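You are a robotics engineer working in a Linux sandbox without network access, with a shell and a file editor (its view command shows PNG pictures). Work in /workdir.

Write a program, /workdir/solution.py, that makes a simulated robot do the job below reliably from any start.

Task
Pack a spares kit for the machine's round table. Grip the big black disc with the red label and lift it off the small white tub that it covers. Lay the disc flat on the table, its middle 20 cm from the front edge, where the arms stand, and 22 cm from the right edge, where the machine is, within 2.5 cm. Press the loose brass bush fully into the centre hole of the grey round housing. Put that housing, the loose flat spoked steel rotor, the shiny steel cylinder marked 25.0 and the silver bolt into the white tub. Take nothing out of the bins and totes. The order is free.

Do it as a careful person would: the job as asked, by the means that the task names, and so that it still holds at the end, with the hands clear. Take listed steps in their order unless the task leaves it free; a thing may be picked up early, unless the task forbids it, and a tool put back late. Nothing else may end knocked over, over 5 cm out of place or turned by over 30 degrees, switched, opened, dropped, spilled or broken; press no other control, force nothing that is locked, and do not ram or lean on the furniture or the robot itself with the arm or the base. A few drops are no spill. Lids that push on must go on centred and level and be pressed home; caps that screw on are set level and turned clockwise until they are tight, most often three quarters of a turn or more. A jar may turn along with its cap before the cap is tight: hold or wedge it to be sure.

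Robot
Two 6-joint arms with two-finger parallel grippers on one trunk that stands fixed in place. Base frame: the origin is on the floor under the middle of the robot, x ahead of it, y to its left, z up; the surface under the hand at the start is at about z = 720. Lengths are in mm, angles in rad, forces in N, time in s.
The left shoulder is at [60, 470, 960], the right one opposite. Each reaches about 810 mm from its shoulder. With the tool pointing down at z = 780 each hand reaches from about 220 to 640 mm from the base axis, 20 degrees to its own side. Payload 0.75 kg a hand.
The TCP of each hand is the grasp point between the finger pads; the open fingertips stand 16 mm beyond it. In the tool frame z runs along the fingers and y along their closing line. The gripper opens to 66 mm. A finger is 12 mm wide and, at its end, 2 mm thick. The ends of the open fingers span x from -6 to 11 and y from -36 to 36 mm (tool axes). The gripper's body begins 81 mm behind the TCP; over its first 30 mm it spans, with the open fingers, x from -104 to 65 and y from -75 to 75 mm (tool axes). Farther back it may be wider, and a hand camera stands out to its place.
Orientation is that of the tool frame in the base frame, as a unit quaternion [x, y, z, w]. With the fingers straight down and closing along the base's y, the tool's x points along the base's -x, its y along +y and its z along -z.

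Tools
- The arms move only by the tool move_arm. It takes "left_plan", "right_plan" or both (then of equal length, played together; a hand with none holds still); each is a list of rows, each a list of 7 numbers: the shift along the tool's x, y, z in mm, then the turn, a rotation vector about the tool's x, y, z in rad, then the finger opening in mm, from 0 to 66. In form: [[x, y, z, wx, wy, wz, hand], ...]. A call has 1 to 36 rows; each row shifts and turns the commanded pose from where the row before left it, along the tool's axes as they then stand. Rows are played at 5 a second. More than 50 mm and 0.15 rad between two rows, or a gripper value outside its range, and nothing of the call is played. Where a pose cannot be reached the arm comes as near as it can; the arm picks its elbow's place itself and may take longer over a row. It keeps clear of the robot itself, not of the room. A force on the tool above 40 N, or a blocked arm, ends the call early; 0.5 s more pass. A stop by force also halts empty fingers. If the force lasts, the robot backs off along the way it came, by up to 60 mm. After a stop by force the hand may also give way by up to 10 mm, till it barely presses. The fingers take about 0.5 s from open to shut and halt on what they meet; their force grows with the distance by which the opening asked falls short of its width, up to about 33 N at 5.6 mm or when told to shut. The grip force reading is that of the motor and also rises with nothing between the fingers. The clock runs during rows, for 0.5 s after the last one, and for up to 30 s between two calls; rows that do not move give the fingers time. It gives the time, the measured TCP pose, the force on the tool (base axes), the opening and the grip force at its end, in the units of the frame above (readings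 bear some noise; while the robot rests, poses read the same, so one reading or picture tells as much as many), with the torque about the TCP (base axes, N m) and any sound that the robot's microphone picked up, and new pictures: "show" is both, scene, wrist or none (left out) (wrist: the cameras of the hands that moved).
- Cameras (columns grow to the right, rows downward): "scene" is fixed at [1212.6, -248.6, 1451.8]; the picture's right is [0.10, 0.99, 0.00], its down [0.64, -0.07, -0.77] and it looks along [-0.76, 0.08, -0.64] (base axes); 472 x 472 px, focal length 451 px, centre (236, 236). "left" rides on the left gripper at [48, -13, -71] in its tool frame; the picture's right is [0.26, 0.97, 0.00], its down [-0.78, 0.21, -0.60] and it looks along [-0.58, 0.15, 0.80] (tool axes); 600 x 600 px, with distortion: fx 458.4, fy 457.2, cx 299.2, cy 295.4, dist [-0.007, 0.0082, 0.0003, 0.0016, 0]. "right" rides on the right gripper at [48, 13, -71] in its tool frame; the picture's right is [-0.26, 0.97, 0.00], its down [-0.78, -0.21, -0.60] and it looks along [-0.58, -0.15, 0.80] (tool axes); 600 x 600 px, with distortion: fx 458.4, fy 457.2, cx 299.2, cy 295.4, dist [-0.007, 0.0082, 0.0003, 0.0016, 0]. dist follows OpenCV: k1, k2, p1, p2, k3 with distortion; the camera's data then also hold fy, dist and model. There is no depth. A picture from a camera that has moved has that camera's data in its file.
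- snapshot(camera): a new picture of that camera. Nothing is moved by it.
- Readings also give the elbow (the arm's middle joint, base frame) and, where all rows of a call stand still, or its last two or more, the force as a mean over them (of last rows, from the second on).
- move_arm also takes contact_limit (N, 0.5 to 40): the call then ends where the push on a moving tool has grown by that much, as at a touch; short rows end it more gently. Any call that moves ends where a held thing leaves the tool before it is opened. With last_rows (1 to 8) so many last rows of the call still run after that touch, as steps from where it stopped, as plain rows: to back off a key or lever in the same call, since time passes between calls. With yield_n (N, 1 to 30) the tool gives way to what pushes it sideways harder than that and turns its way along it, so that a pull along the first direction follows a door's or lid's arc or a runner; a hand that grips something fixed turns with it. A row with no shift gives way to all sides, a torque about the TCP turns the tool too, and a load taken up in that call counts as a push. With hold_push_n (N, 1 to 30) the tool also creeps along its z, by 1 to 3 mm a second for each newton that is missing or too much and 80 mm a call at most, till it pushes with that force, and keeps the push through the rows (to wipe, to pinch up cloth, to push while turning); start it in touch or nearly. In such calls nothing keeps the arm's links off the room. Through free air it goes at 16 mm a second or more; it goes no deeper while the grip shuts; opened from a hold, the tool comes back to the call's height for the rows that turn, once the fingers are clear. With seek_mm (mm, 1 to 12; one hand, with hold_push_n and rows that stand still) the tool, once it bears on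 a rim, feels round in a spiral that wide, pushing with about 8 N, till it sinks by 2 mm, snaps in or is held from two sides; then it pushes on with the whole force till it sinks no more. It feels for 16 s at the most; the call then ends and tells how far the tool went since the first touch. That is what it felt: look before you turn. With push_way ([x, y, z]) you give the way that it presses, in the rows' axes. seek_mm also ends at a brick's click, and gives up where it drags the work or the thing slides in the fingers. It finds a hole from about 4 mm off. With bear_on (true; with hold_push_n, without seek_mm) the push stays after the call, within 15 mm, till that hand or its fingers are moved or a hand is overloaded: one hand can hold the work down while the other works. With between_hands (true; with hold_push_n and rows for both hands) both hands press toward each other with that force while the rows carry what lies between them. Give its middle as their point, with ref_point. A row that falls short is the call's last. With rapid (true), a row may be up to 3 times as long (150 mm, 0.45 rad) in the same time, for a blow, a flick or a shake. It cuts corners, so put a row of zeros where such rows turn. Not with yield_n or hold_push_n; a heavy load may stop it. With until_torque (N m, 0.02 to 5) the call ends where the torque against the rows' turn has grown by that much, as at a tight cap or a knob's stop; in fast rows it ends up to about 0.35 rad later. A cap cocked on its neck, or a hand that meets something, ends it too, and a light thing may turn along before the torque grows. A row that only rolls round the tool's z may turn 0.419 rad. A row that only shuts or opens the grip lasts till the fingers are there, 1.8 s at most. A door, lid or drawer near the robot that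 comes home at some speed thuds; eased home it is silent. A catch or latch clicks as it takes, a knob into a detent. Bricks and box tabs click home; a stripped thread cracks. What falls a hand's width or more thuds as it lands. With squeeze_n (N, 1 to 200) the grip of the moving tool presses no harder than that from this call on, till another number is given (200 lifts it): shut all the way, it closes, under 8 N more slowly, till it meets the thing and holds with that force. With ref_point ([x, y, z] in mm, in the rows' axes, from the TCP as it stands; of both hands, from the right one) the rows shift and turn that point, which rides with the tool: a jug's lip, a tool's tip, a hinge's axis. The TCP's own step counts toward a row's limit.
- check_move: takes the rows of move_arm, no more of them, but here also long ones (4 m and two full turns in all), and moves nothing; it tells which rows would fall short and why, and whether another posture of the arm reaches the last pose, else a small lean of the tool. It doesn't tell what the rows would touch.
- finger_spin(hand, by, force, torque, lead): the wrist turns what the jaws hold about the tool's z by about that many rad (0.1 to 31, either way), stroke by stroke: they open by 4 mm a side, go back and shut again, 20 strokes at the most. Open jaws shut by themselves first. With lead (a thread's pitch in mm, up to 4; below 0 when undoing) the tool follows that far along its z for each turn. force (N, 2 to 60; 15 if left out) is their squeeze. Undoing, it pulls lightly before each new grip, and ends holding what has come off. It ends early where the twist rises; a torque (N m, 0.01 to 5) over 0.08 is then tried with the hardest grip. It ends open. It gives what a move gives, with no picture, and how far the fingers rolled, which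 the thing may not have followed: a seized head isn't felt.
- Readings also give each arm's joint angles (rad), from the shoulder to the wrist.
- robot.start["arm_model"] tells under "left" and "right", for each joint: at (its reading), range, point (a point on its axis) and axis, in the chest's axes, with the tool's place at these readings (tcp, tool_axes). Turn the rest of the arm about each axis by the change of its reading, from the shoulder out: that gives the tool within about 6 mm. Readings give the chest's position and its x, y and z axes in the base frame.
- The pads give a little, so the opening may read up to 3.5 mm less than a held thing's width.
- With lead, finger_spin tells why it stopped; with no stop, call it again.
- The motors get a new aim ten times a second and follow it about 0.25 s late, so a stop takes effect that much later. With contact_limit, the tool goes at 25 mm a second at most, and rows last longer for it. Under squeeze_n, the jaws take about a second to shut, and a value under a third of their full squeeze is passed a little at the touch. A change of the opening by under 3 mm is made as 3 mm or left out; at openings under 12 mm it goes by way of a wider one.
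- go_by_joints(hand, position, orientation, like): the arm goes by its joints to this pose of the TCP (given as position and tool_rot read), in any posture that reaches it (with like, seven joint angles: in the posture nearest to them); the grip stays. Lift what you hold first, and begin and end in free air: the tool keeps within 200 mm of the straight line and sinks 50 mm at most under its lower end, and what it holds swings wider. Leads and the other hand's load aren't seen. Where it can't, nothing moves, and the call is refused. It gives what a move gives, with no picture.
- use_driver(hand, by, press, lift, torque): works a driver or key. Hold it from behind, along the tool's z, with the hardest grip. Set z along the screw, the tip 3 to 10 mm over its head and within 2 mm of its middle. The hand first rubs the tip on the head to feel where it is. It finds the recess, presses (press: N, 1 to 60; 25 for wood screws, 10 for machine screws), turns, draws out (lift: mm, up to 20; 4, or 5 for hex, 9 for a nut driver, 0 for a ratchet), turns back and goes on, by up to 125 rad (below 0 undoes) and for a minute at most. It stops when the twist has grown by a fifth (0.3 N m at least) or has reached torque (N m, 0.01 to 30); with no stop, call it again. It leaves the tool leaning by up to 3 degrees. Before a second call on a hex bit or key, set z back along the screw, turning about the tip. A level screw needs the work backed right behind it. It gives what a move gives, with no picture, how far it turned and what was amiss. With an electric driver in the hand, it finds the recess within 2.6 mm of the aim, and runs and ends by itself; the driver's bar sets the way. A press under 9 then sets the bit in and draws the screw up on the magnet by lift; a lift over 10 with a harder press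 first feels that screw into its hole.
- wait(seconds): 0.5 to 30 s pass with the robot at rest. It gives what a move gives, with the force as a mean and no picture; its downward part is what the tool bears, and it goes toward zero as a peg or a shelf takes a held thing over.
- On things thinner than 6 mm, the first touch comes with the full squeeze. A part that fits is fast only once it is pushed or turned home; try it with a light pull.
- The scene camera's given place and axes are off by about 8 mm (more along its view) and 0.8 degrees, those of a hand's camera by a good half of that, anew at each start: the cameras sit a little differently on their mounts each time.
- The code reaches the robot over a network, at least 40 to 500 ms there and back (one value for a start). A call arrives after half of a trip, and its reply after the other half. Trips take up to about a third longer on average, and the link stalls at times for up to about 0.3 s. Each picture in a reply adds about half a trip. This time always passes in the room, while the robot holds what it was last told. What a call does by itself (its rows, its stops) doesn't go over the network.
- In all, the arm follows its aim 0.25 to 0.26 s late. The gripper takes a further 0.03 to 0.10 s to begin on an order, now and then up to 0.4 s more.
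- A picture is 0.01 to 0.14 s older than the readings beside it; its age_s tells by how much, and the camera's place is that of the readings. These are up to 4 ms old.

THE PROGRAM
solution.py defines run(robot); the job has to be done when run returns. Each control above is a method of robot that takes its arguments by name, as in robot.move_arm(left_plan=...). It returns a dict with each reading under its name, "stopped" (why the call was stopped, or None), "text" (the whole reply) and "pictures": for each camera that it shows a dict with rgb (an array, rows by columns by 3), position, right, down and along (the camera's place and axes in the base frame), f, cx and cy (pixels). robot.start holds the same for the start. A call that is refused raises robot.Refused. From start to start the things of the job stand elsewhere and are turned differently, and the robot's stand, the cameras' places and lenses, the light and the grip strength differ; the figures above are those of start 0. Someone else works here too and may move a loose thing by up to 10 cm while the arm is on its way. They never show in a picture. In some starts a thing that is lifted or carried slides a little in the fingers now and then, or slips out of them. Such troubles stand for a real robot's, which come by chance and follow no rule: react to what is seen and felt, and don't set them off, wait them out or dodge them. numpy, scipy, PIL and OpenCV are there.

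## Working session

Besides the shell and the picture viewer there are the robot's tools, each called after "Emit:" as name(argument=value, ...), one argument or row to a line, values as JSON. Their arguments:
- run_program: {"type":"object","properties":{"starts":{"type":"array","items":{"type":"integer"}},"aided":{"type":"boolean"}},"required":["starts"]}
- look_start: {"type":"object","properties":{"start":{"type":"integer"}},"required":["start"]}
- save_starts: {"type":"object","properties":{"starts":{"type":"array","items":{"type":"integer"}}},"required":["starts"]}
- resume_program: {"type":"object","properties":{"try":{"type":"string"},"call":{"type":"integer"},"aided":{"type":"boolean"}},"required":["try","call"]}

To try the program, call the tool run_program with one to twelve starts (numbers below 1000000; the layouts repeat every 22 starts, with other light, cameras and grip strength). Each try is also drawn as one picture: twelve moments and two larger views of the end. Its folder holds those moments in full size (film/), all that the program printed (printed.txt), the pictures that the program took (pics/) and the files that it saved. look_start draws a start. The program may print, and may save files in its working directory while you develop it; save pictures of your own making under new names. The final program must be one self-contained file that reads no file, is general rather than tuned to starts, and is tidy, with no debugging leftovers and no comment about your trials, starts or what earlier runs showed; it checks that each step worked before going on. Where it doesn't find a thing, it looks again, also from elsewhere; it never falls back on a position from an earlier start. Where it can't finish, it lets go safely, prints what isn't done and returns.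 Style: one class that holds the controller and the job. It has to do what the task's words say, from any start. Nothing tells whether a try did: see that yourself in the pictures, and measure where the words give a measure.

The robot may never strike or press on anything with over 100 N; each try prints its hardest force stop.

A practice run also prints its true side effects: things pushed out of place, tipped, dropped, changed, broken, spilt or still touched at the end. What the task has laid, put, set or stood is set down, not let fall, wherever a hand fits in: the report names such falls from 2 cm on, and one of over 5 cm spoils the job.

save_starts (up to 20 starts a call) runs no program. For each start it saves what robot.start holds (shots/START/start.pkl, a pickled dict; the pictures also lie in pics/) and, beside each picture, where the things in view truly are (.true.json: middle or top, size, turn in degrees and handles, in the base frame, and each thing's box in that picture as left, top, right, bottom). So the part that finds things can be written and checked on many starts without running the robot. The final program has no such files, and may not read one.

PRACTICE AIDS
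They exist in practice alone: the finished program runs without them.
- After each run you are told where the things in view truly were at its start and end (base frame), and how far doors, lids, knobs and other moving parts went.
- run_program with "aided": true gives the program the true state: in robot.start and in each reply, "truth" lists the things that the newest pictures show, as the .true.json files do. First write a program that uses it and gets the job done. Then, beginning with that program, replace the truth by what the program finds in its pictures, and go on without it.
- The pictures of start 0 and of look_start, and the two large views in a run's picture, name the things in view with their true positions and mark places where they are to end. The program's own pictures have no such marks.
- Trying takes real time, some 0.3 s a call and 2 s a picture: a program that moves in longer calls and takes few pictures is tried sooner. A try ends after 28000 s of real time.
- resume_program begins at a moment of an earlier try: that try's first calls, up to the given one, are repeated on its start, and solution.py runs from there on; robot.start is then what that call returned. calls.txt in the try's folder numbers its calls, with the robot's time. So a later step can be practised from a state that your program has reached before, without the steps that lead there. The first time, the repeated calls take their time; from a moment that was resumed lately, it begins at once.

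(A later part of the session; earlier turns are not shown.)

```bash
cd /workdir; cat src/e_control.py src/f_seeing.py
```

```text
# ---------------------------------------------------------------- the robot and the job

# By how much a joint's command has to lead it to move it backward and forward: a fixed part,
# a part per mm of the level lever from the joint to the tool, and a part per N mm of a load.
LEADS = np.outer([-1, 1], [2.3, 0, 0, 2.7, 3.8, 2.5]) * 1e-3
LEVER_LEADS = np.array([[0, -85, -45, 0, 0, 0], [0, -8, 0, 0, 0, 0]]) * 1e-6
LOAD_LEADS = np.array([[0, -5.7, -1.3, 0, 0, 0], [0, -1.4, -1.3, 0, 0, 0]]) * 1e-6
# Spread of an arm's errors: its joints' zeros, the place of its foot and the tilt of its camera.
ERROR_SPREAD = np.array([0.06] * 6 + [10.0] * 3 + [0.007] * 3)
JOINT_NOISE = 0.002

# Places of a camera from which the table is surveyed, with the hand's yaw and lean in degrees.
SURVEY = {
    "right": [((320, -430, 1120), 0, -25), ((280, -220, 1120), 10, -20), ((300, -120, 1060), 50, -10),
              ((480, -300, 1040), 110, -10), ((500, -370, 930), 155, 25)],
    "left": [((280, 80, 1100), -30, -15), ((300, 120, 1020), 10, 0), ((420, 300, 1060), -90, -10),
             ((290, 300, 1120), -10, -20)],
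}
FRONT_VIEWS = [((500, -370, 930), 155, 25), ((520, -420, 920), 165, 20), ((470, -300, 900), 150, 25)]
RIGHT_VIEWS = [((320, -430, 1120), 0, -25), ((420, -380, 1040), -70, -10), ((380, -450, 1060), -30, -20)]

# How things are gripped: the height of the fingertips over the foot, the width there, the
# opening to come with, and the weight in N.
GRIPS = {
    "disc": Record(low=47.0, width=24.0, opening=46.0, weight=7.0),
    "bush": Record(low=8.5, width=21.0, opening=38.0, weight=0.0),
    "housing": Record(low=8.0, width=48.0, opening=OPEN, weight=1.5),
    "cylinder": Record(low=10.0, width=48.0, opening=OPEN, weight=3.5),
    "rotor": Record(low=2.5, width=54.0, opening=OPEN, weight=0.8),
    "bolt": Record(low=2.0, width=10.0, opening=28.0, weight=0.4),
    "tub": Record(low=46.0, width=4.0, opening=22.0, weight=0.0),
}
PAD = TIP - [0, 0, 4]
LEANS = np.radians([0, 5, 10, 15, 20, 26, 32, 38, -8, -16])
TURNS = np.radians(np.arange(-105, 106, 15))

# The tub's contents in the order of packing, each with its place in the tub and its foot's height.
LAYOUT = {"bolt": (0.0, 37.0, 2.0), "cylinder": (24.5, 0.0, 2.0), "housing": (-24.5, 0.0, 2.0),
          "rotor": (23.0, 0.0, 27.0)}
TUB_LEAN, BOLT_ROLL, TUB_WALL = np.radians(10.5), np.radians(20), 55.0
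COVER_HEIGHT, FROM_FRONT, FROM_RIGHT = 25.0, 200.0, 220.0


def led_pose(arm, q, way):
    """The command that brings the joints to q; way is -1 to 1 as each moves backward or forward."""
    weight = GRIPS[arm.held.kind].weight if arm.held else 0.0
    back, forth = arm.leads + (LEVER_LEADS + weight * LOAD_LEADS) * np.abs(forward(arm, q)[2][2])
    return forward(arm, q + (back + forth) / 2 + way * np.maximum(forth - back, 0) / 2)[:2]


def grip_place(thing, rot):
    """Where the TCP is when it grips a thing with these axes."""
    lean = np.arccos(-rot[2, 2])
    pad = thing.base + (GRIPS[thing.kind].low + 4 * np.cos(lean) + 5 * np.sin(lean)) * UP
    if thing.kind == "bolt":
        pad = pad - 6 * heading(thing.yaw)
    return pad - rot @ PAD


def set_at(thing, base, yaw=None):
    """A thing as it would be at another place."""
    return Record(**{**vars(thing), "base": base, "level": base[2], "mark": None,
                     "yaw": thing.yaw if yaw is None else yaw})


class Setback(Exception):
    """A step didn't work as planned."""


class KitPacker:
    """The controller of both arms, and the job."""

    def __init__(self, robot):
        self.robot = robot
        self.arms = {hand: self.make_arm(hand) for hand in HANDS}
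        self.things, self.packed, self.shots = {}, {}, []
        self.fixtures, self.clutter = np.array([PLATFORM]), np.zeros((0, 4))
        self.front = self.right = self.goal = self.tub_home = None
        self.seated = False
        self.take_readings(robot.start)

    def make_arm(self, hand):
        start = self.robot.start
        model, picture = start["arm_model"][hand], start["pictures"][hand]
        chest, axes = np.array(start["chest position"]), np.array(model["axis"])[JOINTS]
        p, rot = read_pose(start, hand)
        camera_rot = nearest_rotation([picture["right"], picture["down"], picture["along"]])
        points = np.array(model["point"])[JOINTS] + chest
        return Record(hand=hand, axes=axes / np.linalg.norm(axes, axis=1, keepdims=True), points=points,
                      shoulder=points[1], q_model=np.array(model["at"])[JOINTS], p_model=chest + model["tcp"],
                      rot_model=nearest_rotation(model["tool_axes"]), limits=np.array(model["range"])[JOINTS].T,
                      camera_p=(picture["position"] - p) @ rot, camera_rot=rot.T @ camera_rot,
                      errors=np.zeros(12), leads=LEADS.copy(), command=(p, rot), opening=OPEN, held=None,
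                      parked=False)

    # ------------------------------------------------------------ moving

    def take_readings(self, reply):
        self.reply = reply
        for hand, arm in self.arms.items():
            q = np.array(reply[hand + "_joint angles"])[JOINTS]
            exact = inverse(arm, *read_pose(reply, hand), q)
            arm.q = q if exact is None else exact
            arm.gap = reply[hand + "_finger_gap"]
            arm.p, arm.rot, _ = true_pose(arm, arm.q)

    def play(self, arm, commands, **options):
        """Plays the rows that take the commanded pose through these poses."""
        rows = []
        for p, rot in commands:
            p_from, rot_from = arm.command
            swing = turn_vector(rot_from.T @ rot)
            count = int(max(np.linalg.norm(p - p_from) / 48, np.linalg.norm(swing) / 0.145)) + 1
            for k in range(count):
                shift = (p - p_from) @ rot_from @ turn(swing * k / count)
                rows.append([*(np.r_[shift, swing] / count).tolist(), float(arm.opening)])
            arm.command = p, rot
        for first in range(0, len(rows), 36):
            self.take_readings(self.robot.move_arm(**{arm.hand + "_plan": rows[first:first + 36]}, **options))
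            if self.reply["stopped"]:
                arm.command = read_pose(self.reply, arm.hand)
                raise Setback(f"the {arm.hand} arm was stopped: {self.reply['stopped']}")

    def regain_command(self, arm):
        """Makes the commanded pose known by giving it outright."""
        arm.command = p, rot = led_pose(arm, arm.q, 0)
        self.take_readings(self.robot.go_by_joints(
            hand=arm.hand, position=p.tolist(), orientation=Rotation.from_matrix(rot).as_quat().tolist(),
            like=self.reply[arm.hand + "_joint angles"]))

    def move(self, arm, *goals, step=35.0, free=True):
        """Takes the true tool along straight lines through these poses.

        Each joint's command leads it by as much as its friction takes, and slackens at the end.
        In free air, what a joint then still lacks is added to its lead.
        """
        start, q, way, commands = (arm.p, arm.rot), arm.q, np.zeros(6), []
        for goal in goals:
            swing = max(np.linalg.norm(turn_vector(start[1].T @ goal[1])), abs(tool_yaw(goal[1]) - tool_yaw(start[1])))
            count = int(1.5 * max(np.linalg.norm(goal[0] - start[0]) / step, swing / 0.13)) + 2
            for share in np.sin(np.arange(1, count + 1) / count * np.pi / 2) ** 2:
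                q_next = true_joints(arm, *between(*start, *goal, share), q)
                if q_next is None:
                    raise Setback(f"the {arm.hand} arm can't reach that far")
                way, q = np.clip(way + (q_next - q) / 0.0005, -1, 1), q_next
                commands.append(led_pose(arm, q, way))
            start = goal
        arm.parked = False
        self.play(arm, commands + commands[-1:] * 2 + [led_pose(arm, q, 0)] * 2)
        self.log_move(arm, goals[-1], q, way)
        if free:
            arm.leads += np.array([way < -0.9, way > 0.9]) * np.clip(0.5 * (q - arm.q), -0.01, 0.01)

    def settle(self, arm, p, rot, tolerance=1.0):
        """Corrects a pose in free air until it is reached."""
        for _ in range(4):
            if np.linalg.norm(arm.p - p) > tolerance or np.linalg.norm(turn_vector(arm.rot.T @ rot)) > 0.03:
                self.move(arm, (p, rot))

    def travel(self, arm, p, rot):
        """Goes to a pose in free air, no higher than it takes to pass over what lies between."""
        for other in self.arms.values():
            if other is not arm:
                self.park(other)
        self.pass_over(arm, p, rot)

    def pass_over(self, arm, p, rot):
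        points, margin, stair = hand_points(arm.opening), 25.0, FAR
        if arm.held:
            points, stair = np.vstack([hand_points(arm.gap), arm.held.corners]), 20.0
            margin = 10.0 + GRIPS[arm.held.kind].weight
        columns = np.vstack([self.obstacles(), self.clutter, [0, 0, FAR, 0]])
        poses = [between(arm.p, arm.rot, p, rot, share) for share in np.linspace(0, 1, int(span(p, arm.p) / 15) + 8)]
        needs = []
        for place, axes in poses:
            offsets = points @ axes.T
            heights = TABLE + margin + columns[:, 3] - offsets[:, 2:]
            needs.append(heights[beside(place + offsets, columns) < margin].max())
        needs = np.maximum(np.maximum(needs[:-1], needs[1:]), min(p[2], arm.p[2]))
        needs = np.minimum(np.maximum.accumulate(needs), np.maximum.accumulate(needs[::-1])[::-1])
        levels = np.r_[arm.p[2], needs.max() - (needs.max() - needs) // stair * stair, p[2]]
        corners = []
        for k, (place, axes) in enumerate(poses):
            before, after = levels[k:k + 2]
            heights = [after] * int(after > before + 1) if k == 0 else [before] * int(before > after + 1) \
                if k == len(poses) - 1 else [before, after] * int(before != after)
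            corners += [(np.r_[place[:2], height], axes) for height in heights]
        self.move(arm, *corners, (p, rot), step=22.0 if arm.held else 35.0)

    def park(self, arm):
        if not arm.parked:
            side = np.sign(arm.shoulder[1])
            self.pass_over(arm, np.array([300, 420 * side, 1000]), tool_down(-0.2 * side))
            arm.parked = True

    def set_opening(self, arm, opening):
        if opening != arm.opening and arm.held is None:
            arm.opening = opening
            self.play(arm, [arm.command] * 3)

    # ------------------------------------------------------------ seeing

    def take_view(self, arm):
        view = make_view(self.robot.snapshot(camera=arm.hand)["pictures"][arm.hand])
        view.arm, view.q, view.sightings = arm, arm.q, {}
        view.gap, view.load = arm.gap, [arm.held.corners] if arm.held and arm.held.kind != "bush" else []
        self.shots.append(Record(arm=arm, q=arm.q, sightings=view.sightings))
        self.place_view(view)
        return view

    def place_view(self, view):
        """Gives a view the place of its camera, as well as that is known by now."""
        view.p, view.rot = view.arm.camera_p, view.arm.camera_rot
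        fingers = [np.vstack([finger_corners(view.gap, side, back) for back in (0, 62)]) for side in (-1, 1)]
        view.free = unhidden(view, fingers + view.load)
        view.p, view.rot = camera_pose(view.arm, view.q)

    def view_from(self, arm, eye, yaw, lean):
        rot = tool_down(*np.radians([yaw, lean]))
        self.set_opening(arm, OPEN)
        self.travel(arm, eye - rot @ arm.camera_p, rot)
        return self.take_view(arm)

    def look_at(self, arms, point, distance, aside=0.0):
        """A view of a point between the open fingers, from as steeply above as an arm reaches."""
        options = []
        for arm in arms:
            for lean in np.arange(-0.45, 0.5, 0.1):
                rot = tool_down(bearing(point - arm.shoulder) + aside, lean)
                p = point - rot @ (arm.camera_p + distance * arm.camera_rot @ [0, 0.33 if arm.held else -0.15, 1])
                options.append(Record(arm=arm, p=p, rot=rot, cost=2 * lean + 0.5 * arm.parked))
        pose = self.easiest(options, OPEN, self.obstacles(), 20.0)
        if pose is None:
            return None
        self.set_opening(pose.arm, OPEN)
        self.travel(pose.arm, pose.p, pose.rot)
        return self.take_view(pose.arm)

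    def find_mount(self, arm, views):
        """Corrects a camera's place on its hand, from the fingers against the brightest backgrounds."""
        view = Record(**vars(views[0]))
        view.p, view.rot = arm.camera_p, arm.camera_rot
        view.grey = np.max([np.minimum(v.grey, 1.0) for v in views], axis=0)
        view.smooth = np.max([np.minimum(v.smooth, 1.0) for v in views], axis=0)
        mount = fit_mount(view, views[0].gap)
        self.log('mount', arm.hand, mount)
        arm.camera_p = arm.camera_p + mount.shift

    def note(self, view, seen, level, stray):
        """Records a sighting of a thing whose foot is at level. Over stray from its mark, it gets a new one."""
        known = self.things.get(seen.kind)
        moved = known is None or known.mark is None or span(known.base, seen.base) > stray
        seen.mark = Record(xy=seen.base[:2].copy(), anchor=None) if moved else known.mark
        seen.level = level
        if seen.cov is not None:
            top = SHAPES[seen.kind].top
            sight = seen.base + top * UP - view.p
            along = 0.7 / (SHAPES[seen.kind].radius * seen.scale) + seen.doubt
            seen.cov = seen.cov + np.outer(sight, sight) * along ** 2 + np.eye(3) * (0.1 + 0.3 / seen.scale) ** 2
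            view.sightings[seen.kind] = Record(sight=sight @ view.rot, cov=view.rot.T @ seen.cov @ view.rot,
                                               mark=seen.mark, height=level + top)
            seen.base = seen.base + seen.cov[2] / (seen.cov[2, 2] + 1.0) * (level - seen.base[2])
        if seen.kind == "tub":
            shoulder = min((arm.shoulder for arm in self.arms.values()), key=lambda at: span(at, seen.base))
            axis = known.yaw if self.packed else bearing(seen.base - shoulder)
            seen.yaw = axis + wrap(seen.yaw - axis, np.pi / 2)
        self.things[seen.kind] = seen

    def calibrate(self, rough=False):
        """Finds the arms' errors with which all sightings of each thing agree, on the table top."""
        shots = [shot for shot in self.shots if shot.sightings]
        marks = list({id(s.mark): s.mark for shot in shots for s in shot.sightings.values()}.values())
        column = {id(mark): 24 + 2 * k for k, mark in enumerate(marks)}
        spreads = [1e3 if mark.anchor is None else 2.0 for mark in marks]
        weights = np.r_[ERROR_SPREAD, ERROR_SPREAD, np.repeat(spreads, 2)] ** -2.0
        for patience in (100, 30, 10, 5, 3, 2.5) if rough else (4, 3, 2.5):
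            errors = np.concatenate([self.arms[hand].errors for hand in HANDS]
                                    + [m.xy - (m.xy if m.anchor is None else m.anchor) for m in marks])
            normal, pull = np.diag(weights), -weights * errors
            for shot in shots:
                count, first = len(shot.sightings), 12 * HANDS.index(shot.arm.hand)
                jac, miss, cov = np.zeros((3 * count, len(errors))), np.zeros(3 * count), np.zeros((3 * count,) * 2)
                for k, s in enumerate(shot.sightings.values()):
                    rows, at = slice(3 * k, 3 * k + 3), column[id(s.mark)]
                    sight, jac[rows, first:first + 12], jac[rows, at:at + 2] = sight_of(
                        shot.arm, shot.q, np.r_[s.mark.xy, s.height])
                    miss[rows] = s.sight - sight
                    noise = JOINT_NOISE * jac[rows, first:first + 6]
                    own = s.cov + noise @ noise.T
                    excess = miss[rows] @ np.linalg.solve(own, miss[rows]) / patience ** 2
                    cov[rows, rows] = s.cov + max(excess - 1, 0) * own
                noise = JOINT_NOISE * jac[:, first:first + 6]
                weighted = np.linalg.solve(cov + noise @ noise.T, jac).T
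                normal, pull = normal + weighted @ jac, pull + weighted @ miss
            change = np.linalg.solve(normal, pull)
            for k, hand in enumerate(HANDS):
                self.arms[hand].errors += change[12 * k:12 * k + 12]
            for mark in marks:
                mark.xy += change[column[id(mark)]:][:2]
        self.take_readings(self.reply)

    def spot(self, kind, view, reach, middle=None):
        """Whether a view shows a thing within reach of its last place; the sighting is recorded."""
        if view is None:
            return False
        if middle is None:
            middle = np.r_[self.things[kind].base[:2], self.things[kind].level]
        seen = detect(view, kind, middle, reach)
        self.log_seen(kind, seen, view)
        if seen is None or not self.plausible(seen):
            return False
        if seen.cov is not None and abs(seen.base[2] - middle[2]) < 8:
            self.note(view, seen, middle[2], 8.0)
            self.calibrate()
            self.place_view(view)
            seen = detect(view, kind, np.r_[seen.base[:2], middle[2]], 12.0) or seen
        self.note(view, seen, middle[2], 12.0)
        return True

    def plausible(self, seen):
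        """Whether a sighting is on the open table, and not in the place of another thing."""
        others = [columns_of(t) for kind, t in self.things.items() if kind not in (seen.kind, "disc", "tub")]
        return (beside(seen.base[None], np.vstack([self.fixtures] + (others if seen.kind == "bolt" else []))).min() > 5
                and (self.front is None or self.inside(seen.base) > 0))

    def inside(self, points):
        """How far points lie within the table's front and right edges."""
        return np.minimum(*[(edge.point - points) @ edge.normal for edge in (self.front, self.right)])

    def find(self, kind, level=TABLE):
        """Looks for a thing round its last place, from several sides, and then all over the table."""
        arms = [arm for arm in self.arms.values() if arm.held] or list(self.arms.values())
        if kind in self.things:
            top = self.things[kind].base + SHAPES[kind].top * UP
            for distance, aside in ((280, 0.0), (330, 0.7), (330, -0.7)):
                if self.spot(kind, self.look_at(arms, top, distance, aside), 130.0):
                    return
            level = self.things[kind].level
        for arm in arms:
            for pose in SURVEY[arm.hand][:4]:
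                if self.spot(kind, self.view_from(arm, *pose), 400.0, np.array([450, 0, level])):
                    return
        raise Setback(f"the {kind} is nowhere to be seen")

    def survey(self):
        """Measures the arms' errors and maps the table."""
        views = []
        for arm in self.arms.values():
            self.regain_command(arm)
        for hand, poses in SURVEY.items():
            own = [self.view_from(self.arms[hand], *pose) for pose in poses]
            self.find_mount(self.arms[hand], own)
            views += own
        for rough in (True, False):
            for view in views:
                self.place_view(view)
                view.sightings.clear()
                for kind in ("disc", "housing", "bush", "cylinder", "rotor"):
                    level = TABLE + COVER_HEIGHT * (kind == "disc")
                    middle, reach = (self.things[kind].mark.xy, 30) if not rough and kind in self.things else ((450, 0), 400)
                    seen = detect(view, kind, np.r_[middle, level], reach, rough)
                    if seen:
                        self.note(view, seen, level, 90.0 if rough else 30.0)
            if len(self.things) < 3:
                raise Setback("too few things are in sight")
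            self.calibrate(rough)
        for thing in self.things.values():
            thing.base, thing.mark.anchor = np.r_[thing.mark.xy, thing.level], thing.mark.xy.copy()
        for view in views:
            self.place_view(view)
        self.map_table(views)
        bolts = [find_bolt(view, at_height((450, 0), 0), 400) for view in views]
        bolts = [seen for seen in bolts if seen and self.plausible(seen)]
        if bolts:
            self.note(None, max(bolts, key=lambda seen: seen.fit), TABLE, 0.0)

    def map_table(self, views):
        """Finds the table's edges, the row of bins behind the things, and what else lies about."""
        if "disc" not in self.things:
            self.find("disc", TABLE + COVER_HEIGHT)
        disc = self.things["disc"].base
        front = self.find_edge(views[4], FRONT_VIEWS, at_height((disc[0], -200), 0), np.pi, 200)
        self.right = self.find_edge(views[0], RIGHT_VIEWS, at_height((front.point[0] + 150, -250), 0), -np.pi / 2, 130)
        self.front = front
        normals = np.array([front.normal[:2], self.right.normal[:2]])
        self.goal = at_height(np.linalg.solve(normals, [front.point @ front.normal - FROM_FRONT,
                                                        self.right.point @ self.right.normal - FROM_RIGHT]), 0)
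        points, brightest, usual = table_levels(views)
        flat = points.reshape(-1, 3)
        bare = (self.inside(flat) > 15) & (np.linalg.norm(flat[:, :2] - disc[:2], axis=1) > 175)
        bare &= beside(flat, np.vstack([columns_of(t) for t in self.things.values()])).min(1) > 12
        bare = bare.reshape(usual.shape)

        def patches(mask):
            return cv2.morphologyEx((mask & bare).astype(np.uint8), cv2.MORPH_OPEN, np.ones((5, 5))) > 0

        bins = patches(brightest < 0.5) & (points[..., 0] > disc[0]) & (np.abs(points[..., 1] - disc[1]) < 450)
        back = points[bins][:, 0].min(initial=950.0)
        self.fixtures = np.array([PLATFORM, [back + FAR, 0, FAR, BIN_HEIGHT]])
        clutter = patches(usual < 0.74) & (points[..., 0] < back)
        rims = points[clutter & (cv2.erode(clutter.astype(np.uint8), np.ones((3, 3))) == 0)]
        self.clutter = np.c_[rims[:, :2], np.tile([2.0, CLUTTER_HEIGHT], (len(rims), 1))]
        self.log('edges', self.front, self.right, 'goal', self.goal, 'back', back, 'clutter', len(rims))

    def find_edge(self, view, poses, inside, outward, width):
        edge = table_edge(view, inside, outward, width)
        for pose in poses:
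            edge = edge or table_edge(self.view_from(self.arms["right"], *pose), inside, outward, width)
        if edge is None:
            raise Setback("an edge of the table is nowhere to be seen")
        return edge
```

```bash
cd /workdir; cat src/g_planning.py src/h_job.py
```

```text
    # ------------------------------------------------------------ planning

    def obstacles(self, *but):
        """All that is in the way, but for these things and what is in a hand."""
        but += tuple(arm.held.kind for arm in self.arms.values() if arm.held)
        return np.vstack([self.fixtures] + [columns_of(t) for kind, t in self.things.items() if kind not in but])

    def easiest(self, options, gap, columns, margin=1.5):
        """The best of these poses by reach and by room round the hand, or None if none will do."""
        hand, best = hand_points(gap), None
        for option in options:
            option.cost += strain(option.arm, option.p - 200 * option.rot[:, 2])
        for option in sorted(options, key=lambda o: o.cost):
            if option.cost >= (best.cost if best else np.inf):
                break
            points = hand @ option.rot.T + option.p
            room = clearance(points, columns)
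            near = self.clutter[beside(option.p[None], self.clutter)[0] < 70]
            option.cost += (max(14 - min(room, max(clearance(points, near), 0)), 0) / 5) ** 2
            if room > margin and (best is None or option.cost < best.cost) and self.reaches(option):
                best = option
        return best

    def reaches(self, option):
        arm, yaw = option.arm, tool_yaw(option.rot)
        ahead = bearing(option.p - arm.shoulder)
        guess = np.array([ahead, 0.5, 1.3, 0.0, 1.3, ahead - yaw])
        return abs(yaw) < 2.9 and true_joints(arm, option.p, option.rot, guess) is not None

    def stance(self, arm, thing, lean, gap, columns=None, rots=None):
        """The best pose in which an arm has a thing between its fingers, leaning by so much."""
        ahead = bearing(thing.base - arm.shoulder)
        if rots is None and thing.kind == "bolt":
            rots = [tool_down(thing.yaw + flip, lean, roll) for flip in (0, np.pi) for roll in (0, -0.12, 0.12, -0.24, 0.24)]
        elif rots is None:
            rots = [tool_down(ahead + aside, lean) for aside in TURNS]
        options = [Record(arm=arm, p=grip_place(thing, rot), rot=rot, lean=lean,
                          cost=(wrap(tool_yaw(rot) - ahead) / 1.5) ** 2 + (rot[2, 1] / 0.15) ** 2) for rot in rots]
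        return self.easiest(options, gap, self.obstacles(thing.kind) if columns is None else columns)

    def plan_grip(self, kind, onward):
        """The best grip on a thing from which onward(arm, lean) has a pose as well, or None."""
        best = None
        for arm in self.arms.values():
            for lean in LEANS:
                grip = self.stance(arm, self.things[kind], lean, GRIPS[kind].opening)
                if grip and (best is None or grip.cost + (lean / 0.26) ** 2 < best.cost):
                    after = onward(arm, lean)
                    grip.cost += (lean / 0.26) ** 2 + (after.cost if after else np.inf)
                    if after and (best is None or grip.cost < best.cost):
                        best = grip
        return best

    def free_places(self, kind, room):
        """Places on the table with so much room round them, and how crowded each is."""
        places = np.stack([*np.mgrid[270:720:15.0, -420:420:15.0].reshape(2, -1), np.full(30 * 56, TABLE)], -1)
        taken = np.vstack([self.obstacles(kind), self.clutter, [*self.goal[:2], SHAPES["disc"].radius, 0]])
        spare = np.minimum(beside(places, taken).min(1), self.inside(places)) - room
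        return places[spare > 0], (np.maximum(30 - spare[spare > 0], 0) / 20) ** 2

    def plan_stopover(self, arm, lean, kind, takers):
        """The best pose to set a thing down at a place where one of the takers reaches it upright."""
        thing = self.things[kind]
        places, costs = self.free_places(kind, SHAPES[kind].radius + 14)

        def strains(arm, lean):
            ahead = (places - arm.shoulder) * [1, 1, 0]
            ahead /= np.linalg.norm(ahead, axis=1, keepdims=True)
            return strain(arm, places + 30 * UP + 200 * (np.cos(lean) * UP - np.sin(lean) * ahead))

        costs = costs + strains(arm, lean) + np.min([strains(taker, 0.05) for taker in takers], 0)
        costs += np.linalg.norm(places - thing.base, axis=1) / 150
        for k in np.argsort(costs)[:10]:
            there = set_at(thing, places[k])
            pose = np.isfinite(costs[k]) and self.stance(arm, there, lean, GRIPS[kind].opening)
            if pose and any(self.stance(taker, there, small, GRIPS[kind].opening) for taker in takers for small in LEANS[:3]):
                pose.cost, pose.base = pose.cost + costs[k], places[k]
                return pose
        return None

    def plan_packing(self, arm, lean, kind, tub):
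        """The best pose to set a thing at its place in a tub that stands so."""
        if abs(lean) > (2 * TUB_LEAN if kind == "bolt" else TUB_LEAN):
            return None
        along, across, height = LAYOUT[kind]
        side = np.sign(wrap(bearing(tub.base - arm.shoulder) - tub.yaw))
        base = tub.base + along * heading(tub.yaw) + side * across * heading(tub.yaw + np.pi / 2) + height * UP
        lean, roll = np.clip(lean, -TUB_LEAN, TUB_LEAN), BOLT_ROLL * side * (kind == "bolt")
        pose = self.stance(arm, Record(kind=kind, base=base, yaw=tub.yaw), lean, GRIPS[kind].width + 6,
                           self.obstacles("tub", kind),
                           [tool_down(tub.yaw, lean, roll), tool_down(tub.yaw + np.pi, lean, -roll)])
        if pose:
            pose.base = base
        return pose

    def packers(self, tub):
        """The arms that can fill a tub that stands so."""
        return [arm for arm in self.arms.values()
                if all(self.plan_packing(arm, LEANS[2], kind, tub) for kind in LAYOUT if kind not in self.packed)]

    def plan_pinch(self, tub, there):
        """The best poses in which a hand pinches one wall of the tub, where it is and at another place."""
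        best, columns = None, self.obstacles("tub")
        for arm, quarter, side, lean in product(self.arms.values(), np.arange(4) * np.pi / 2, (-1, 1), LEANS[:7]):
            poses = [self.stance(arm, set_at(t, t.base + TUB_WALL * heading(t.yaw + quarter + side * np.pi / 2)), lean,
                                 GRIPS["tub"].opening, columns, [tool_down(t.yaw + quarter, lean)]) for t in (tub, there)]
            if all(poses):
                poses[0].cost += poses[1].cost + (lean / 0.4) ** 2
                if best is None or poses[0].cost < best[0].cost:
                    best = poses
        return best

    # ------------------------------------------------------------ handling

    def holder(self, kind):
        return next((arm for arm in self.arms.values() if arm.held and arm.held.kind == kind), None)

    def close_in(self, grip, kind):
        """Brings the open fingers before a thing, aiming anew by sight. False if it has been moved."""
        arm, rot, planned = grip.arm, grip.rot, self.things[kind]
        if kind == "disc":
            self.find(kind)
            distances = ()
        else:
            distances = (75.0,) if kind == "bolt" else (90.0, (37 - GRIPS[kind].low) / -rot[2, 2])
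        self.set_opening(arm, GRIPS[kind].opening)
        for distance in distances:
            self.travel(arm, grip_place(self.things[kind], rot) - distance * rot[:, 2], rot)
            if not self.spot(kind, self.take_view(arm), 130.0 if distance > 70 else 20.0):
                self.find(kind)
                return False
            if span(planned.base, self.things[kind].base) > 12:
                return False
        thing = self.things[kind]
        return span(planned.base, thing.base) < 12 and (kind != "bolt" or abs(wrap(thing.yaw - planned.yaw)) < 0.2)

    def lower(self, arm, p, rot, tolerance=4.0):
        """Goes slowly to a pose among things, and fails if something is in the way."""
        self.move(arm, (p, rot), step=12.0, free=False)
        if np.linalg.norm(arm.p - p) > 1.5:
            self.move(arm, (2 * p - arm.p if np.linalg.norm(arm.p - p) < tolerance else p, rot), free=False)
        if np.linalg.norm(arm.p - p) > tolerance:
            raise Setback(f"something is in the way of the {arm.hand} hand")

    def shut_on(self, arm, thing, lean):
        self.set_opening(arm, 0.0)
        self.play(arm, [arm.command] * 2)
        offset = (thing.base - arm.p) @ arm.rot
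        if thing.kind != "tub":
            offset[1] = 0.0
        arm.held = Record(kind=thing.kind, lean=lean, offset=offset, axis=heading(thing.yaw) @ arm.rot,
                          corners=(corners_of(thing) - arm.p) @ arm.rot)
        self.check_hold(arm)

    def check_hold(self, arm):
        kind = arm.held.kind
        if abs(arm.gap + 1 - GRIPS[kind].width) > 5:
            self.forget_hold(arm)
            raise Setback(f"the {kind} is not between the fingers")

    def forget_hold(self, arm):
        """Takes it that the held thing now stands below where it was in the hand."""
        held, arm.held = arm.held, None
        base = at_height(arm.p + arm.rot @ held.offset, 0)
        covers = held.kind == "disc" and span(base, self.things["tub"].base) < 30
        self.things[held.kind] = set_at(self.things[held.kind], base + covers * COVER_HEIGHT * UP,
                                        bearing(arm.rot @ held.axis))

    def take(self, kind, onward):
        """Picks a thing up with a grip that suits what comes next, and returns the arm."""
        if self.holder(kind):
            return self.holder(kind)
        for _ in range(4):
            grip = self.plan_grip(kind, onward)
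            if grip is None:
                raise Setback(f"no hand gets at the {kind}")
            self.log('grip', kind, grip.arm.hand, 'lean', np.degrees(grip.lean), 'yaw', np.degrees(tool_yaw(grip.rot)), 'cost', grip.cost)
            if self.close_in(grip, kind):
                break
        else:
            raise Setback(f"the {kind} doesn't keep its place")
        arm, rot, thing = grip.arm, grip.rot, self.things[kind]
        p = grip_place(thing, rot)
        before = p - max(SHAPES[kind].top + 22 - GRIPS[kind].low, 20) / -rot[2, 2] * rot[:, 2]
        if np.linalg.norm(arm.p - before) > 25:
            self.travel(arm, p - 45 * rot[:, 2], rot)
        self.settle(arm, before, rot)
        self.lower(arm, p, rot)
        if kind == "disc" and "tub" not in self.things:
            self.things["tub"] = set_at(Record(kind="tub"), at_height(thing.base, 0), 0.0)
        self.shut_on(arm, thing, grip.lean)
        self.move(arm, (arm.p + 14 * UP, rot), step=10.0)
        self.check_hold(arm)
        return arm

    def put_down(self, arm, base, rot, hover=20.0, opening=None):
        """Sets the held thing down with its foot at base, lets go and draws the fingers clear."""
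        p = base - rot @ arm.held.offset
        self.travel(arm, p + hover * UP, rot)
        self.settle(arm, p + hover * UP, rot, 1.5)
        self.check_hold(arm)
        self.move(arm, (p - 2 * UP, rot), step=12.0, free=False)
        self.check_hold(arm)
        if arm.p[2] - p[2] > 8:
            raise Setback(f"the {arm.held.kind} has met something on its way down")
        self.let_go(arm, opening or GRIPS[arm.held.kind].opening, hover + 25)

    def let_go(self, arm, opening, rise):
        self.forget_hold(arm)
        self.play(arm, [led_pose(arm, arm.q, 0)])
        self.set_opening(arm, opening)
        self.move(arm, (arm.p + rise * UP, arm.rot), step=15.0, free=False)

    def stop_over(self, kind, takers):
        """Sets a thing down at a free place where one of these arms reaches it easily."""
        arm = self.take(kind, lambda arm, lean: self.plan_stopover(arm, lean, kind, takers))
        pose = self.plan_stopover(arm, arm.held.lean, kind, takers)
        if pose is None:
            raise Setback(f"there is no room for the {kind}")
        self.put_down(arm, pose.base, pose.rot)

    def move_tub(self, base, yaw):
        """Takes the tub by a wall to another place: it is lifted while it is empty, and slid after that."""
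        tub = self.things["tub"]
        poses = self.plan_pinch(tub, set_at(tub, base, yaw))
        if poses is None:
            raise Setback("no hand gets at the tub")
        here, there = poses
        arm = here.arm
        self.log('pinch', arm.hand, np.degrees(here.lean), np.degrees(tool_yaw(here.rot)), tub.base, '->', base)
        self.set_opening(arm, GRIPS["tub"].opening)
        self.travel(arm, here.p + 40 * UP, here.rot)
        self.settle(arm, here.p + 25 * UP, here.rot, 1.5)
        self.lower(arm, here.p, here.rot)
        self.shut_on(arm, tub, here.lean)
        if self.packed:
            self.move(arm, (there.p, there.rot), step=8.0, free=False)
            self.let_go(arm, GRIPS["tub"].opening, 45.0)
        else:
            self.put_down(arm, base, there.rot)
        self.find("tub")

    # ------------------------------------------------------------ the job

    def lay_disc(self):
        """Lifts the disc off the tub and lays it at its place."""
        there = set_at(self.things["disc"], self.goal)
        if not self.holder("disc"):
            for kind in [kind for kind in self.things if kind not in ("disc", "tub")]:
                if beside(self.goal[None], columns_of(self.things[kind])).min() < SHAPES["disc"].radius + 10:
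                    self.stop_over(kind, self.arms.values())
        if self.holder("disc") or span(self.things["disc"].base, self.goal) > 12:
            def onward(arm, lean):
                return self.stance(arm, there, lean, GRIPS["disc"].opening)

            arm = self.take("disc", onward)
            self.put_down(arm, self.goal, onward(arm, arm.held.lean).rot)
        self.find("disc")
        if span(self.things["disc"].base, self.goal) > 12:
            raise Setback("the disc lies off its place")
        self.find("tub")

    def ready_tub(self):
        """Draws the tub nearer if no arm reaches all over its floor."""
        tub = self.things["tub"]
        if self.packers(tub):
            return
        self.tub_home = self.tub_home or tub
        places, costs = self.free_places("tub", 88)
        costs += np.linalg.norm(places - tub.base, axis=1) / 30
        costs += np.min([strain(arm, places + 215 * UP) for arm in self.arms.values()], 0)
        for base in places[np.argsort(costs)[:20]]:
            if self.packers(set_at(tub, base)) and self.plan_pinch(tub, set_at(tub, base)):
                self.move_tub(base, tub.yaw)
                break
        if not self.packers(self.things["tub"]):
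            raise Setback("the tub is out of reach")

    def check_tub(self, arm):
        """Aims anew at the tub from above it, by as much of its rim as shows beside the held thing."""
        tub, view = self.things["tub"], self.take_view(arm)
        seen = refine(view, "tub", tub.base, tub.yaw, 4.0, 3.0)
        self.log_seen("tub", seen, view)
        if seen.in_view < 0.12 or seen.fit < 0.6 or span(seen.base, tub.base) > 10:
            self.find("tub")
        else:
            self.things["tub"] = set_at(tub, at_height(seen.base, 0), seen.yaw)

    def pack(self, kind):
        """Puts a thing into the tub."""
        def onward(arm, lean):
            return self.plan_packing(arm, lean, kind, self.things["tub"])

        if not self.holder(kind):
            self.ready_tub()
            if kind not in self.things:
                self.find(kind)
            if not self.plan_grip(kind, onward):
                self.stop_over(kind, self.packers(self.things["tub"]))
        arm = self.take(kind, onward)
        pose = onward(arm, arm.held.lean)
        if pose:
            base = at_height(self.things["tub"].base - 28 * heading(tool_yaw(pose.rot)), 75)
            rot = tool_down(tool_yaw(pose.rot), pose.lean)
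            self.travel(arm, base - rot @ arm.held.offset, rot)
            self.check_tub(arm)
            pose = onward(arm, arm.held.lean)
        if pose is None:
            self.stop_over(kind, self.arms.values())
            raise Setback("the tub has been moved out of reach")
        tub, base = self.things["tub"], pose.base
        if kind == "bolt":
            base = base + 14 * pose.rot @ arm.held.axis
        self.put_down(arm, base, pose.rot, TABLE + 73 - base[2], GRIPS[kind].width + (12 if kind == "bolt" else 6))
        self.packed[kind] = self.things.pop(kind)
        self.find("tub")
        if np.abs((base - self.things["tub"].base) @ turn(self.things["tub"].yaw * UP))[:2].max() > TUB_WALL:
            self.things[kind] = self.packed.pop(kind)
            raise Setback(f"the {kind} has come down beside the tub")

    def return_tub(self):
        """Slides the tub back to where it stood."""
        for _ in range(3):
            tub, home = self.things["tub"], self.tub_home
            if home is None or span(tub.base, home.base) < 20 and abs(wrap(tub.yaw - home.yaw, np.pi / 2)) < 0.25:
                return
            self.move_tub(home.base, tub.yaw + wrap(home.yaw - tub.yaw, np.pi / 2))
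        raise Setback("the tub is not back at its place")

    def recover(self):
        """After a setback: draws the hands up, and looks for what has been lost."""
        for arm in self.arms.values():
            if arm.parked:
                continue
            lost = arm.held.kind if arm.held and abs(arm.gap + 1 - GRIPS[arm.held.kind].width) > 5 else None
            if lost:
                self.forget_hold(arm)
            if arm.held is None and arm.opening == 0:
                self.set_opening(arm, arm.gap + 12 if arm.gap < 54 else OPEN)
            self.move(arm, (np.r_[arm.p[:2], max(arm.p[2], min(arm.p[2] + 50, TABLE + 100))], arm.rot), step=15.0, free=False)
            if lost:
                self.find(lost)

    def attempt(self, step, *arguments):
        """Whether a step of the job gets done within a few tries."""
        for again in range(6):
            try:
                if again:
                    self.recover()
                step(*arguments)
                return True
            except (Setback, self.robot.Refused) as setback:
                print(f"Setback: {setback}")
                self.log('SETBACK', setback)
        return False
```

```bash
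cd /workdir; cat dev/lib.py dev/off.py solution.py tmp/calls.py tmp/mont.py; ls runs tmp; ls runs/017_start2 | head -20
```

```text
import glob,pickle,time
_src=''.join(open(f).read() for f in sorted(glob.glob('/workdir/src/[a-z]_*.py')))
open('/workdir/tmp/all.py','w').write(_src)
exec(compile(_src,'/workdir/tmp/all.py','exec'))
np.set_printoptions(suppress=True,linewidth=220,precision=1)
NAME={'disc':'disc','housing':'tall housing','bush':'brass bush','cylinder':'setting master','rotor':'rotor','bolt':'bolt','tub':'weighing tub'}
class Spy:
    def __init__(s,r): s.r=r; s.start=r.start; s.Refused=r.Refused; s.log=[('start',{},r.start)]; s.truth={}; s.eat(r.start)
    def eat(s,rep):
        for t in rep.get('truth') or []:
            for k,n in NAME.items():
                if t['name']==n and 'centre' in t and t['centre'][0]<s.truth.get('disc0',[600])[0]+130:
                    if k in s.truth and k in('rotor','bush','housing') and np.linalg.norm(np.subtract(t['centre'],s.truth[k]['centre']))>5 and t['centre'][0]>s.truth.get('disc0',[600])[0]+90: continue
                    s.truth[k]=t
                    if k=='disc': s.truth.setdefault('disc0',t['centre'])
    def __getattr__(s,n):
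        def f(**kw):
            rep=getattr(s.r,n)(**kw); s.log.append((n,kw,rep)); s.eat(rep); return rep
        return f
class Dev(KitPacker):
    def __init__(s,robot):
        s.f=open('out.txt','w'); s.views=[]; super().__init__(Spy(robot))
    def log(s,*a): print(f'[{len(s.robot.log)-1}]',*[round(x,2) if isinstance(x,float) else x for x in a],file=s.f,flush=True)
    def log_move(s,arm,goal,q,way):
        s.log('  mv',arm.hand[0],'t',s.reply['t'],'to',goal[0].round(0),'err',(arm.p-goal[0]).round(1),'D %.0f'%np.linalg.norm(arm.p-200*arm.rot[:,2]-arm.shoulder),'F',s.reply[arm.hand+'_contact_force'],'gap',arm.gap,arm.held.kind if arm.held else '',s.reply['text'][s.reply['text'].find('ound'):][:40] if 'ound' in s.reply['text'] else '')
    def log_seen(s,kind,seen,view):
        tr=s.robot.truth.get(kind); tr=(tr['centre'],tr['foot_top_z'][0],tr['yaw'],tr['tilt']) if tr else None
        s.views.append(dict(i=len(s.robot.log)-1,kind=kind,seen=seen and {k:v for k,v in vars(seen).items() if k!='mark'},p=view.p,rot=view.rot,gap=view.gap,load=view.load,hand=view.arm.hand,cp=view.arm.camera_p,cr=view.arm.camera_rot))
        s.log('  see',kind,*((seen.base,'yaw %.0f fit %.2f view %.2f'%(np.degrees(seen.yaw),seen.fit,seen.in_view)) if seen else ('NONE',)),'truth',tr)
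    def report(s):
        for k,t in s.things.items():
            tr=s.robot.truth.get(k)
            s.log('   ',k,t.base,'truth err',(t.base[:2]-tr['centre'][:2]) if tr else None)
        for h,a in s.arms.items(): s.log('   ',h,np.degrees(a.errors[:6]),a.errors[6:9],np.degrees(a.errors[9:]))
    def save(s): pickle.dump(s.robot.log,open('log.pkl','wb')); pickle.dump(s.views,open('views.pkl','wb'))
def resume(robot,d,call):
    L=pickle.load(open(f'/workdir/runs/{d}/log.pkl','rb')); now=robot.start
    class W:
        start=L[0][2]; Refused=robot.Refused
        def __getattr__(s,n): return getattr(robot,n)
    J=Dev(W()); J.take_readings(now)
    for h,a in J.arms.items():
        for n,kw,r in L[1:call+1]:
            if n=='go_by_joints' and kw['hand']==h: a.command=np.array(kw['position']),Rotation.from_quat(kw['orientation']).as_matrix()
            for row in kw.get(h+'_plan') or []:
                p,rot=a.command; a.command=p+rot@row[:3],rot@turn(row[3:6]); a.opening=row[6]
            if r['stopped'] and kw.get(h+'_plan'): a.command=read_pose(r,h)
    return J
import sys; sys.path.insert(0,'/workdir/dev')
from lib import *
class Fake:
    Refused=Exception
    def __init__(s,start): s.start=start
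    def snapshot(s,camera): return s.next
def load(d):
    L=pickle.load(open(f'/workdir/runs/{d}/log.pkl','rb')); F=Fake(L[0][2]); J=Dev.__new__(Dev); J.f=sys.stdout; KitPacker.__init__(J,Spy(F)); V=[]
    for i,(n,kw,r) in enumerate(L):
        J.robot.eat(r)
        if n=='snapshot':
            if kw['camera']!='scene':
                F.next=r; v=J.take_view(J.arms[kw['camera']]); v.i=i; v.rgb=r['pictures'][kw['camera']]['rgb']; v.truth=dict(J.robot.truth); V.append(v)
        else: J.take_readings(r)
    return J,V,L
def crop(v,uv,r,pts=None,label='',n=240):
    k=n/(2*r); M=np.array([[k,0,n/2-k*uv[0]],[0,k,n/2-k*uv[1]]]); im=cv2.warpAffine(v.rgb,M,(n,n),flags=cv2.INTER_CUBIC)
    if pts is not None:
        for u in project(v,pts): cv2.circle(im,tuple(int(round(x)) for x in M@[*u,1]),0,(255,0,0))
    cv2.putText(im,label,(2,12),0,.4,(255,255,0)); return im
def show(v,s,label='',n=240):
    pts=outline(s.kind,s.base,s.yaw,v.p)[0] if s.kind!='bolt' else s.base+7*UP+np.array([[x,y,0] for x in range(-29,30,2) for y in ((-9,9) if x<-21 else (-5,5))])@turn(s.yaw*UP).T
    return crop(v,project(v,s.base+SHAPES[s.kind].top*.7*UP),(SHAPES[s.kind].radius*1.25+6)*s.scale,pts,label+' %.2f'%s.fit,n)
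def sheet(ims,f='/workdir/tmp/a.png',cols=6):
    ims=ims+[np.zeros_like(ims[0])]*(-len(ims)%cols); cv2.imwrite(f,np.vstack([np.hstack(ims[i:i+cols]) for i in range(0,len(ims),cols)])[...,::-1])
import sys; sys.path.insert(0,'/workdir/dev')
from lib import *
def run(robot):
    J=Dev(robot)
    try: go(J)
    finally: J.save()
def go(J):
    J.survey(); a=J.arms['left']
    def ramp():
        q0=a.q.copy(); out=[]
        for k in range(0,7):
            q=q0+np.array([0,-0.040-0.009*k,-0.014-0.001*k,0,-0.004,0])
            try: J.play(a,[forward(a,q)[:2]]*3)
            except Setback as e: out.append('stop'); break
            out.append('%.0f/%.0f/%.0f'%(1000*(q-a.q)[1],1000*(a.q-q0)[1],a and J.reply['left_contact_force'][2]))
            if a.q[1]-q0[1]<-0.025: break
        J.log('RAMP lever %.0f D %.0f'%(span(a.p,a.shoulder),np.linalg.norm(a.p-200*a.rot[:,2]-a.shoulder)),a.held and a.held.kind,out)
    def series(S):
        b=np.radians(-47)
        for lever,lean in S:
            rot=tool_down(b,np.radians(lean)); p=at_height(a.shoulder+lever*heading(b),125)
            for _ in range(3):
                try: J.move(a,(p+25*UP,rot),(p,rot),step=20); break
                except Setback as e: J.log(e)
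            ramp()
    series([(400,0),(500,0),(550,0),(600,15),(650,30),(690,42)])
    J.take('cylinder',lambda arm,lean: Record(cost=0) if arm is a else None)
    J.move(a,(at_height(a.p,150),a.rot))
    series([(400,0),(500,0),(550,0),(600,15),(600,30),(650,30),(690,42)])
import sys,pickle,numpy as np
from scipy.spatial.transform import Rotation
np.set_printoptions(suppress=True,linewidth=220,precision=1)
L=pickle.load(open(f'/workdir/runs/{sys.argv[1]}/log.pkl','rb')); h=sys.argv[2]
for i in range(int(sys.argv[3]),int(sys.argv[4])+1):
    n,kw,r=L[i]; rows=kw.get(h+'_plan'); R=Rotation.from_quat(L[i-1][2][h+'_tool_rot']).as_matrix()
    print(i,n,{k:v for k,v in kw.items() if 'plan' not in k},r['t'],r[h+'_position'],r[h+'_contact_force'],r[h+'_finger_gap'],np.array(r[h+'_joint angles'])[[0,1,3,4,5,6]]*1000,(r['stopped'] or '')[:60])
    if rows and len(sys.argv)>5: print(np.cumsum(np.array(rows)[:,:3]@R.T,0)[:int(sys.argv[5])].T)
import sys
from PIL import Image, ImageDraw
def mont(files,out,cols=4,size=450):
    n=len(files); rows=(n+cols-1)//cols
    W=Image.new('RGB',(size*cols,size*rows))
    for i,f in enumerate(files):
        im=Image.open(f).convert('RGB').resize((size,size),Image.LANCZOS) ; ImageDraw.Draw(im).text((3,3),f.split('/')[-1][:-4],fill=(255,255,0))
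        W.paste(im,(size*(i%cols),size*(i//cols)))
    W.save(out)
if __name__=='__main__':
    mont(sys.argv[4:],sys.argv[1],int(sys.argv[2]),int(sys.argv[3]))
runs:
003_start2
004_start0
005_start0
006_start0
007_start0
007_start1
007_start13
007_start17
007_start2
007_start8
008_start0
009_start0
010_start0
010_start1
010_start2
011_start0
012_start0
012_start15
012_start2
013_start2
014_start2
015_start2
016_start2
017_start2

tmp:
O.pkl
a.png
all.py
calls.py
cands.pkl
err.py
layouts.py
leads.pkl
leads.py
m_left.png
m_right.png
m_scene0.png
m_scene1.png
map_007_start0.pkl
map_007_start1.pkl
map_007_start13.pkl
map_007_start17.pkl
map_007_start2.pkl
map_007_start8.pkl
mont.py
src_v0
t1.py
t10.py
t11.py
t12.py
t2.py
t3.py
t4.py
t5.py
t6.py
t7.py
t8.py
t9.py
calls.txt
film
film.png
log.pkl
out.txt
pics
printed.txt
solution.py
views.pkl
```

```bash
cd /workdir; sed -n 1,200p runs/017_start2/out.txt | cut -c1-230 | sed -n '1,25p;55,100p'; ls runs/017_start2/pics | head -40
```

```text
[3]   mv l t 5.7 to [ 300.  420. 1000.] err [ 0.2 -0.5 -0.5] D 343 F [4.5, -1.3, -0.7] gap 66.0  
[4]   mv r t 10.6 to [ 334. -442. 1036.] err [-0.7  0.4 -2.1] D 441 F [-7.0, 0.6, -6.2] gap 66.0  
[6]   mv r t 14.3 to [ 303. -228. 1037.] err [ 0.  -0.6  0.2] D 480 F [-7.7, -5.6, -6.2] gap 66.0  
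[8]   mv r t 17.8 to [ 332. -101.  982.] err [-0.4  0.9  0.4] D 539 F [0.2, 0.7, 0.1] gap 66.0  
[10]   mv r t 22.1 to [ 480. -263.  962.] err [-0.  -2.1 -2. ] D 513 F [3.2, 0.6, -0.2] gap 66.0  
[12]   mv r t 26.2 to [ 438. -328.  887.] err [ 0.7 -0.1 -0.3] D 480 F [-10.7, -2.3, -1.9] gap 66.0  
[13] mount right namespace(shift=array([-3.2,  3.8, -1.7]), merit=np.float64(0.9833333333333333))
[14]   mv r t 34.0 to [ 300. -420. 1000.] err [1.4 0.5 1.3] D 344 F [8.6, 2.7, 1.6] gap 66.0  
[15]   mv l t 38.6 to [ 311.   76. 1019.] err [-0.3  0.5  2.3] D 572 F [-5.6, 10.0, -4.7] gap 66.0  
[17]   mv l t 42.1 to [346. 140. 949.] err [ 0.6 -0.1 -0.7] D 476 F [-0.5, 1.0, -2.5] gap 66.0  
[19]   mv l t 48.0 to [432. 265. 982.] err [ 0.2 -0.1 -0.7] D 494 F [-5.0, 2.5, -4.3] gap 66.0  
[21]   mv l t 53.1 to [ 313.  308. 1037.] err [ 1.1 -0.6 -1.2] D 451 F [9.5, -5.4, 3.1] gap 66.0  
[22] mount left namespace(shift=array([-0.8,  6.5,  2.2]), merit=np.float64(0.9333333333333333))
[22] edges namespace(point=array([ 129.8, -197.6,  720. ]), normal=array([-1.,  0.,  0.])) namespace(point=array([ 276.5, -502.8,  720. ]), normal=array([-0., -1.,  0.])) goal [ 329.3 -283.5  720. ] back 665.0 clutter 369
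[23]   mv l t 76.6 to [333. 178. 845.] err [-0.5  0.   0.1] D 409 F [3.8, -3.6, -1.7] gap 66.0  
[27] RAMP lever 406 D 411 None ['-39/-1/-8', '-40/-9/-8', '-36/-22/-7', '-38/-29/-6']
[28]   mv l t 85.1 to [401. 104. 845.] err [-0.3 -0.6 -1.6] D 507 F [5.9, -7.5, 0.0] gap 66.0  
[33] RAMP lever 506 D 509 None ['-39/-1/-6', '-49/-0/-9', '-48/-10/-8', '-45/-22/-6', '-47/-29/-7']
[34]   mv l t 93.9 to [435.  68. 845.] err [-0.3  0.4 -1. ] D 556 F [5.9, -5.2, -1.7] gap 66.0  
[40] RAMP lever 557 D 557 None ['-40/-0/-3', '-48/-1/-4', '-55/-3/-8', '-56/-11/-8', '-55/-21/-7', '-54/-31/-9']
[41]   mv l t 104.0 to [469.  31. 845.] err [-1.   0.6 -0.6] D 554 F [-6.0, 7.7, -4.2] gap 66.0  
[47] RAMP lever 607 D 555 None ['-41/1/-4', '-50/1/-6', '-52/-6/-8', '-54/-13/-6', '-55/-21/-5', '-49/-36/-3']
[48]   mv l t 114.0 to [503.  -5. 845.] err [ 0.9  0.3 -0.9] D 554 F [-1.6, 1.6, -3.4] gap 66.0  
[55] RAMP lever 658 D 556 None ['-40/-0/-4', '-48/-1/-4', '-55/-3/-5', '-61/-6/-8', '-58/-18/-8', '-60/-25/-7', '-60/-34/-8']
[56]   mv l t 125.0 to [531. -35. 845.] err [-0.9 -0.2 -2.4] D 558 F [-3.8, 4.8, -3.5] gap 66.0  
000_left.json
000_left.png
000_right.json
000_right.png
000_scene.json
000_scene.png
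006_right.json
006_right.png
009_right.json
009_right.png
012_right.json
012_right.png
014_right.json
014_right.png
017_right.json
017_right.png
021_left.json
021_left.png
024_left.json
024_left.png
027_left.json
027_left.png
030_left.json
030_left.png
081_left.json
081_left.png
084_left.json
084_left.png
086_left.json
086_left.png
088_left.json
088_left.png
091_left.json
091_left.png
093_left.json
093_left.png
095_left.json
095_left.png
098_left.json
098_left.png
```

```bash
cd /workdir; grep -n "see\|grip" runs/017_start2/out.txt | cut -c1-200; python tmp/mont.py tmp/a.png 2 600 runs/017_start2/pics/081_left.png runs/017_start2/pics/084_left.png
```

```text
27:[62] grip cylinder left lean 0.0 yaw -24.79 cost 0.0
29:[64]   see cylinder [504.9 264.1 719.4] yaw 0 fit 0.90 view 1.00 truth ([495.0, 266.0, 732.0], 720.0, 134.0, 0)
31:[66]   see cylinder NONE truth ([495.0, 266.0, 732.0], 720.0, 134.0, 0)
33:[68]   see cylinder [506.  264.3 718.6] yaw 0 fit 1.00 view 1.00 truth ([495.0, 266.0, 732.0], 720.0, 134.0, 0)
34:[68] grip cylinder left lean 0.0 yaw -24.8 cost 0.0
36:[70]   see cylinder [505.9 263.7 719.8] yaw 0 fit 0.92 view 1.00 truth ([495.0, 266.0, 732.0], 720.0, 134.0, 0)
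38:[72]   see cylinder NONE truth ([495.0, 266.0, 732.0], 720.0, 134.0, 0)
40:[74]   see cylinder [506.6 264.1 719.1] yaw 0 fit 1.00 view 1.00 truth ([495.0, 266.0, 732.0], 720.0, 134.0, 0)
41:[74] grip cylinder left lean 0.0 yaw -24.78 cost 0.0
43:[76]   see cylinder [505.9 263.6 719.9] yaw 0 fit 0.90 view 1.00 truth ([495.0, 266.0, 732.0], 720.0, 134.0, 0)
45:[78]   see cylinder NONE truth ([495.0, 266.0, 732.0], 720.0, 134.0, 0)
47:[80]   see cylinder [506.2 263.9 718.8] yaw 0 fit 1.00 view 1.00 truth ([495.0, 266.0, 732.0], 720.0, 134.0, 0)
48:[80] grip cylinder left lean 0.0 yaw -24.82 cost 0.0
50:[82]   see cylinder [506.  263.9 719.7] yaw 0 fit 0.88 view 1.00 truth ([495.0, 266.0, 732.0], 720.0, 134.0, 0)
52:[84]   see cylinder NONE truth ([495.0, 266.0, 732.0], 720.0, 134.0, 0)
54:[86]   see cylinder [506.1 264.3 718.6] yaw 0 fit 1.00 view 1.00 truth ([495.0, 266.0, 732.0], 720.0, 134.0, 0)
```

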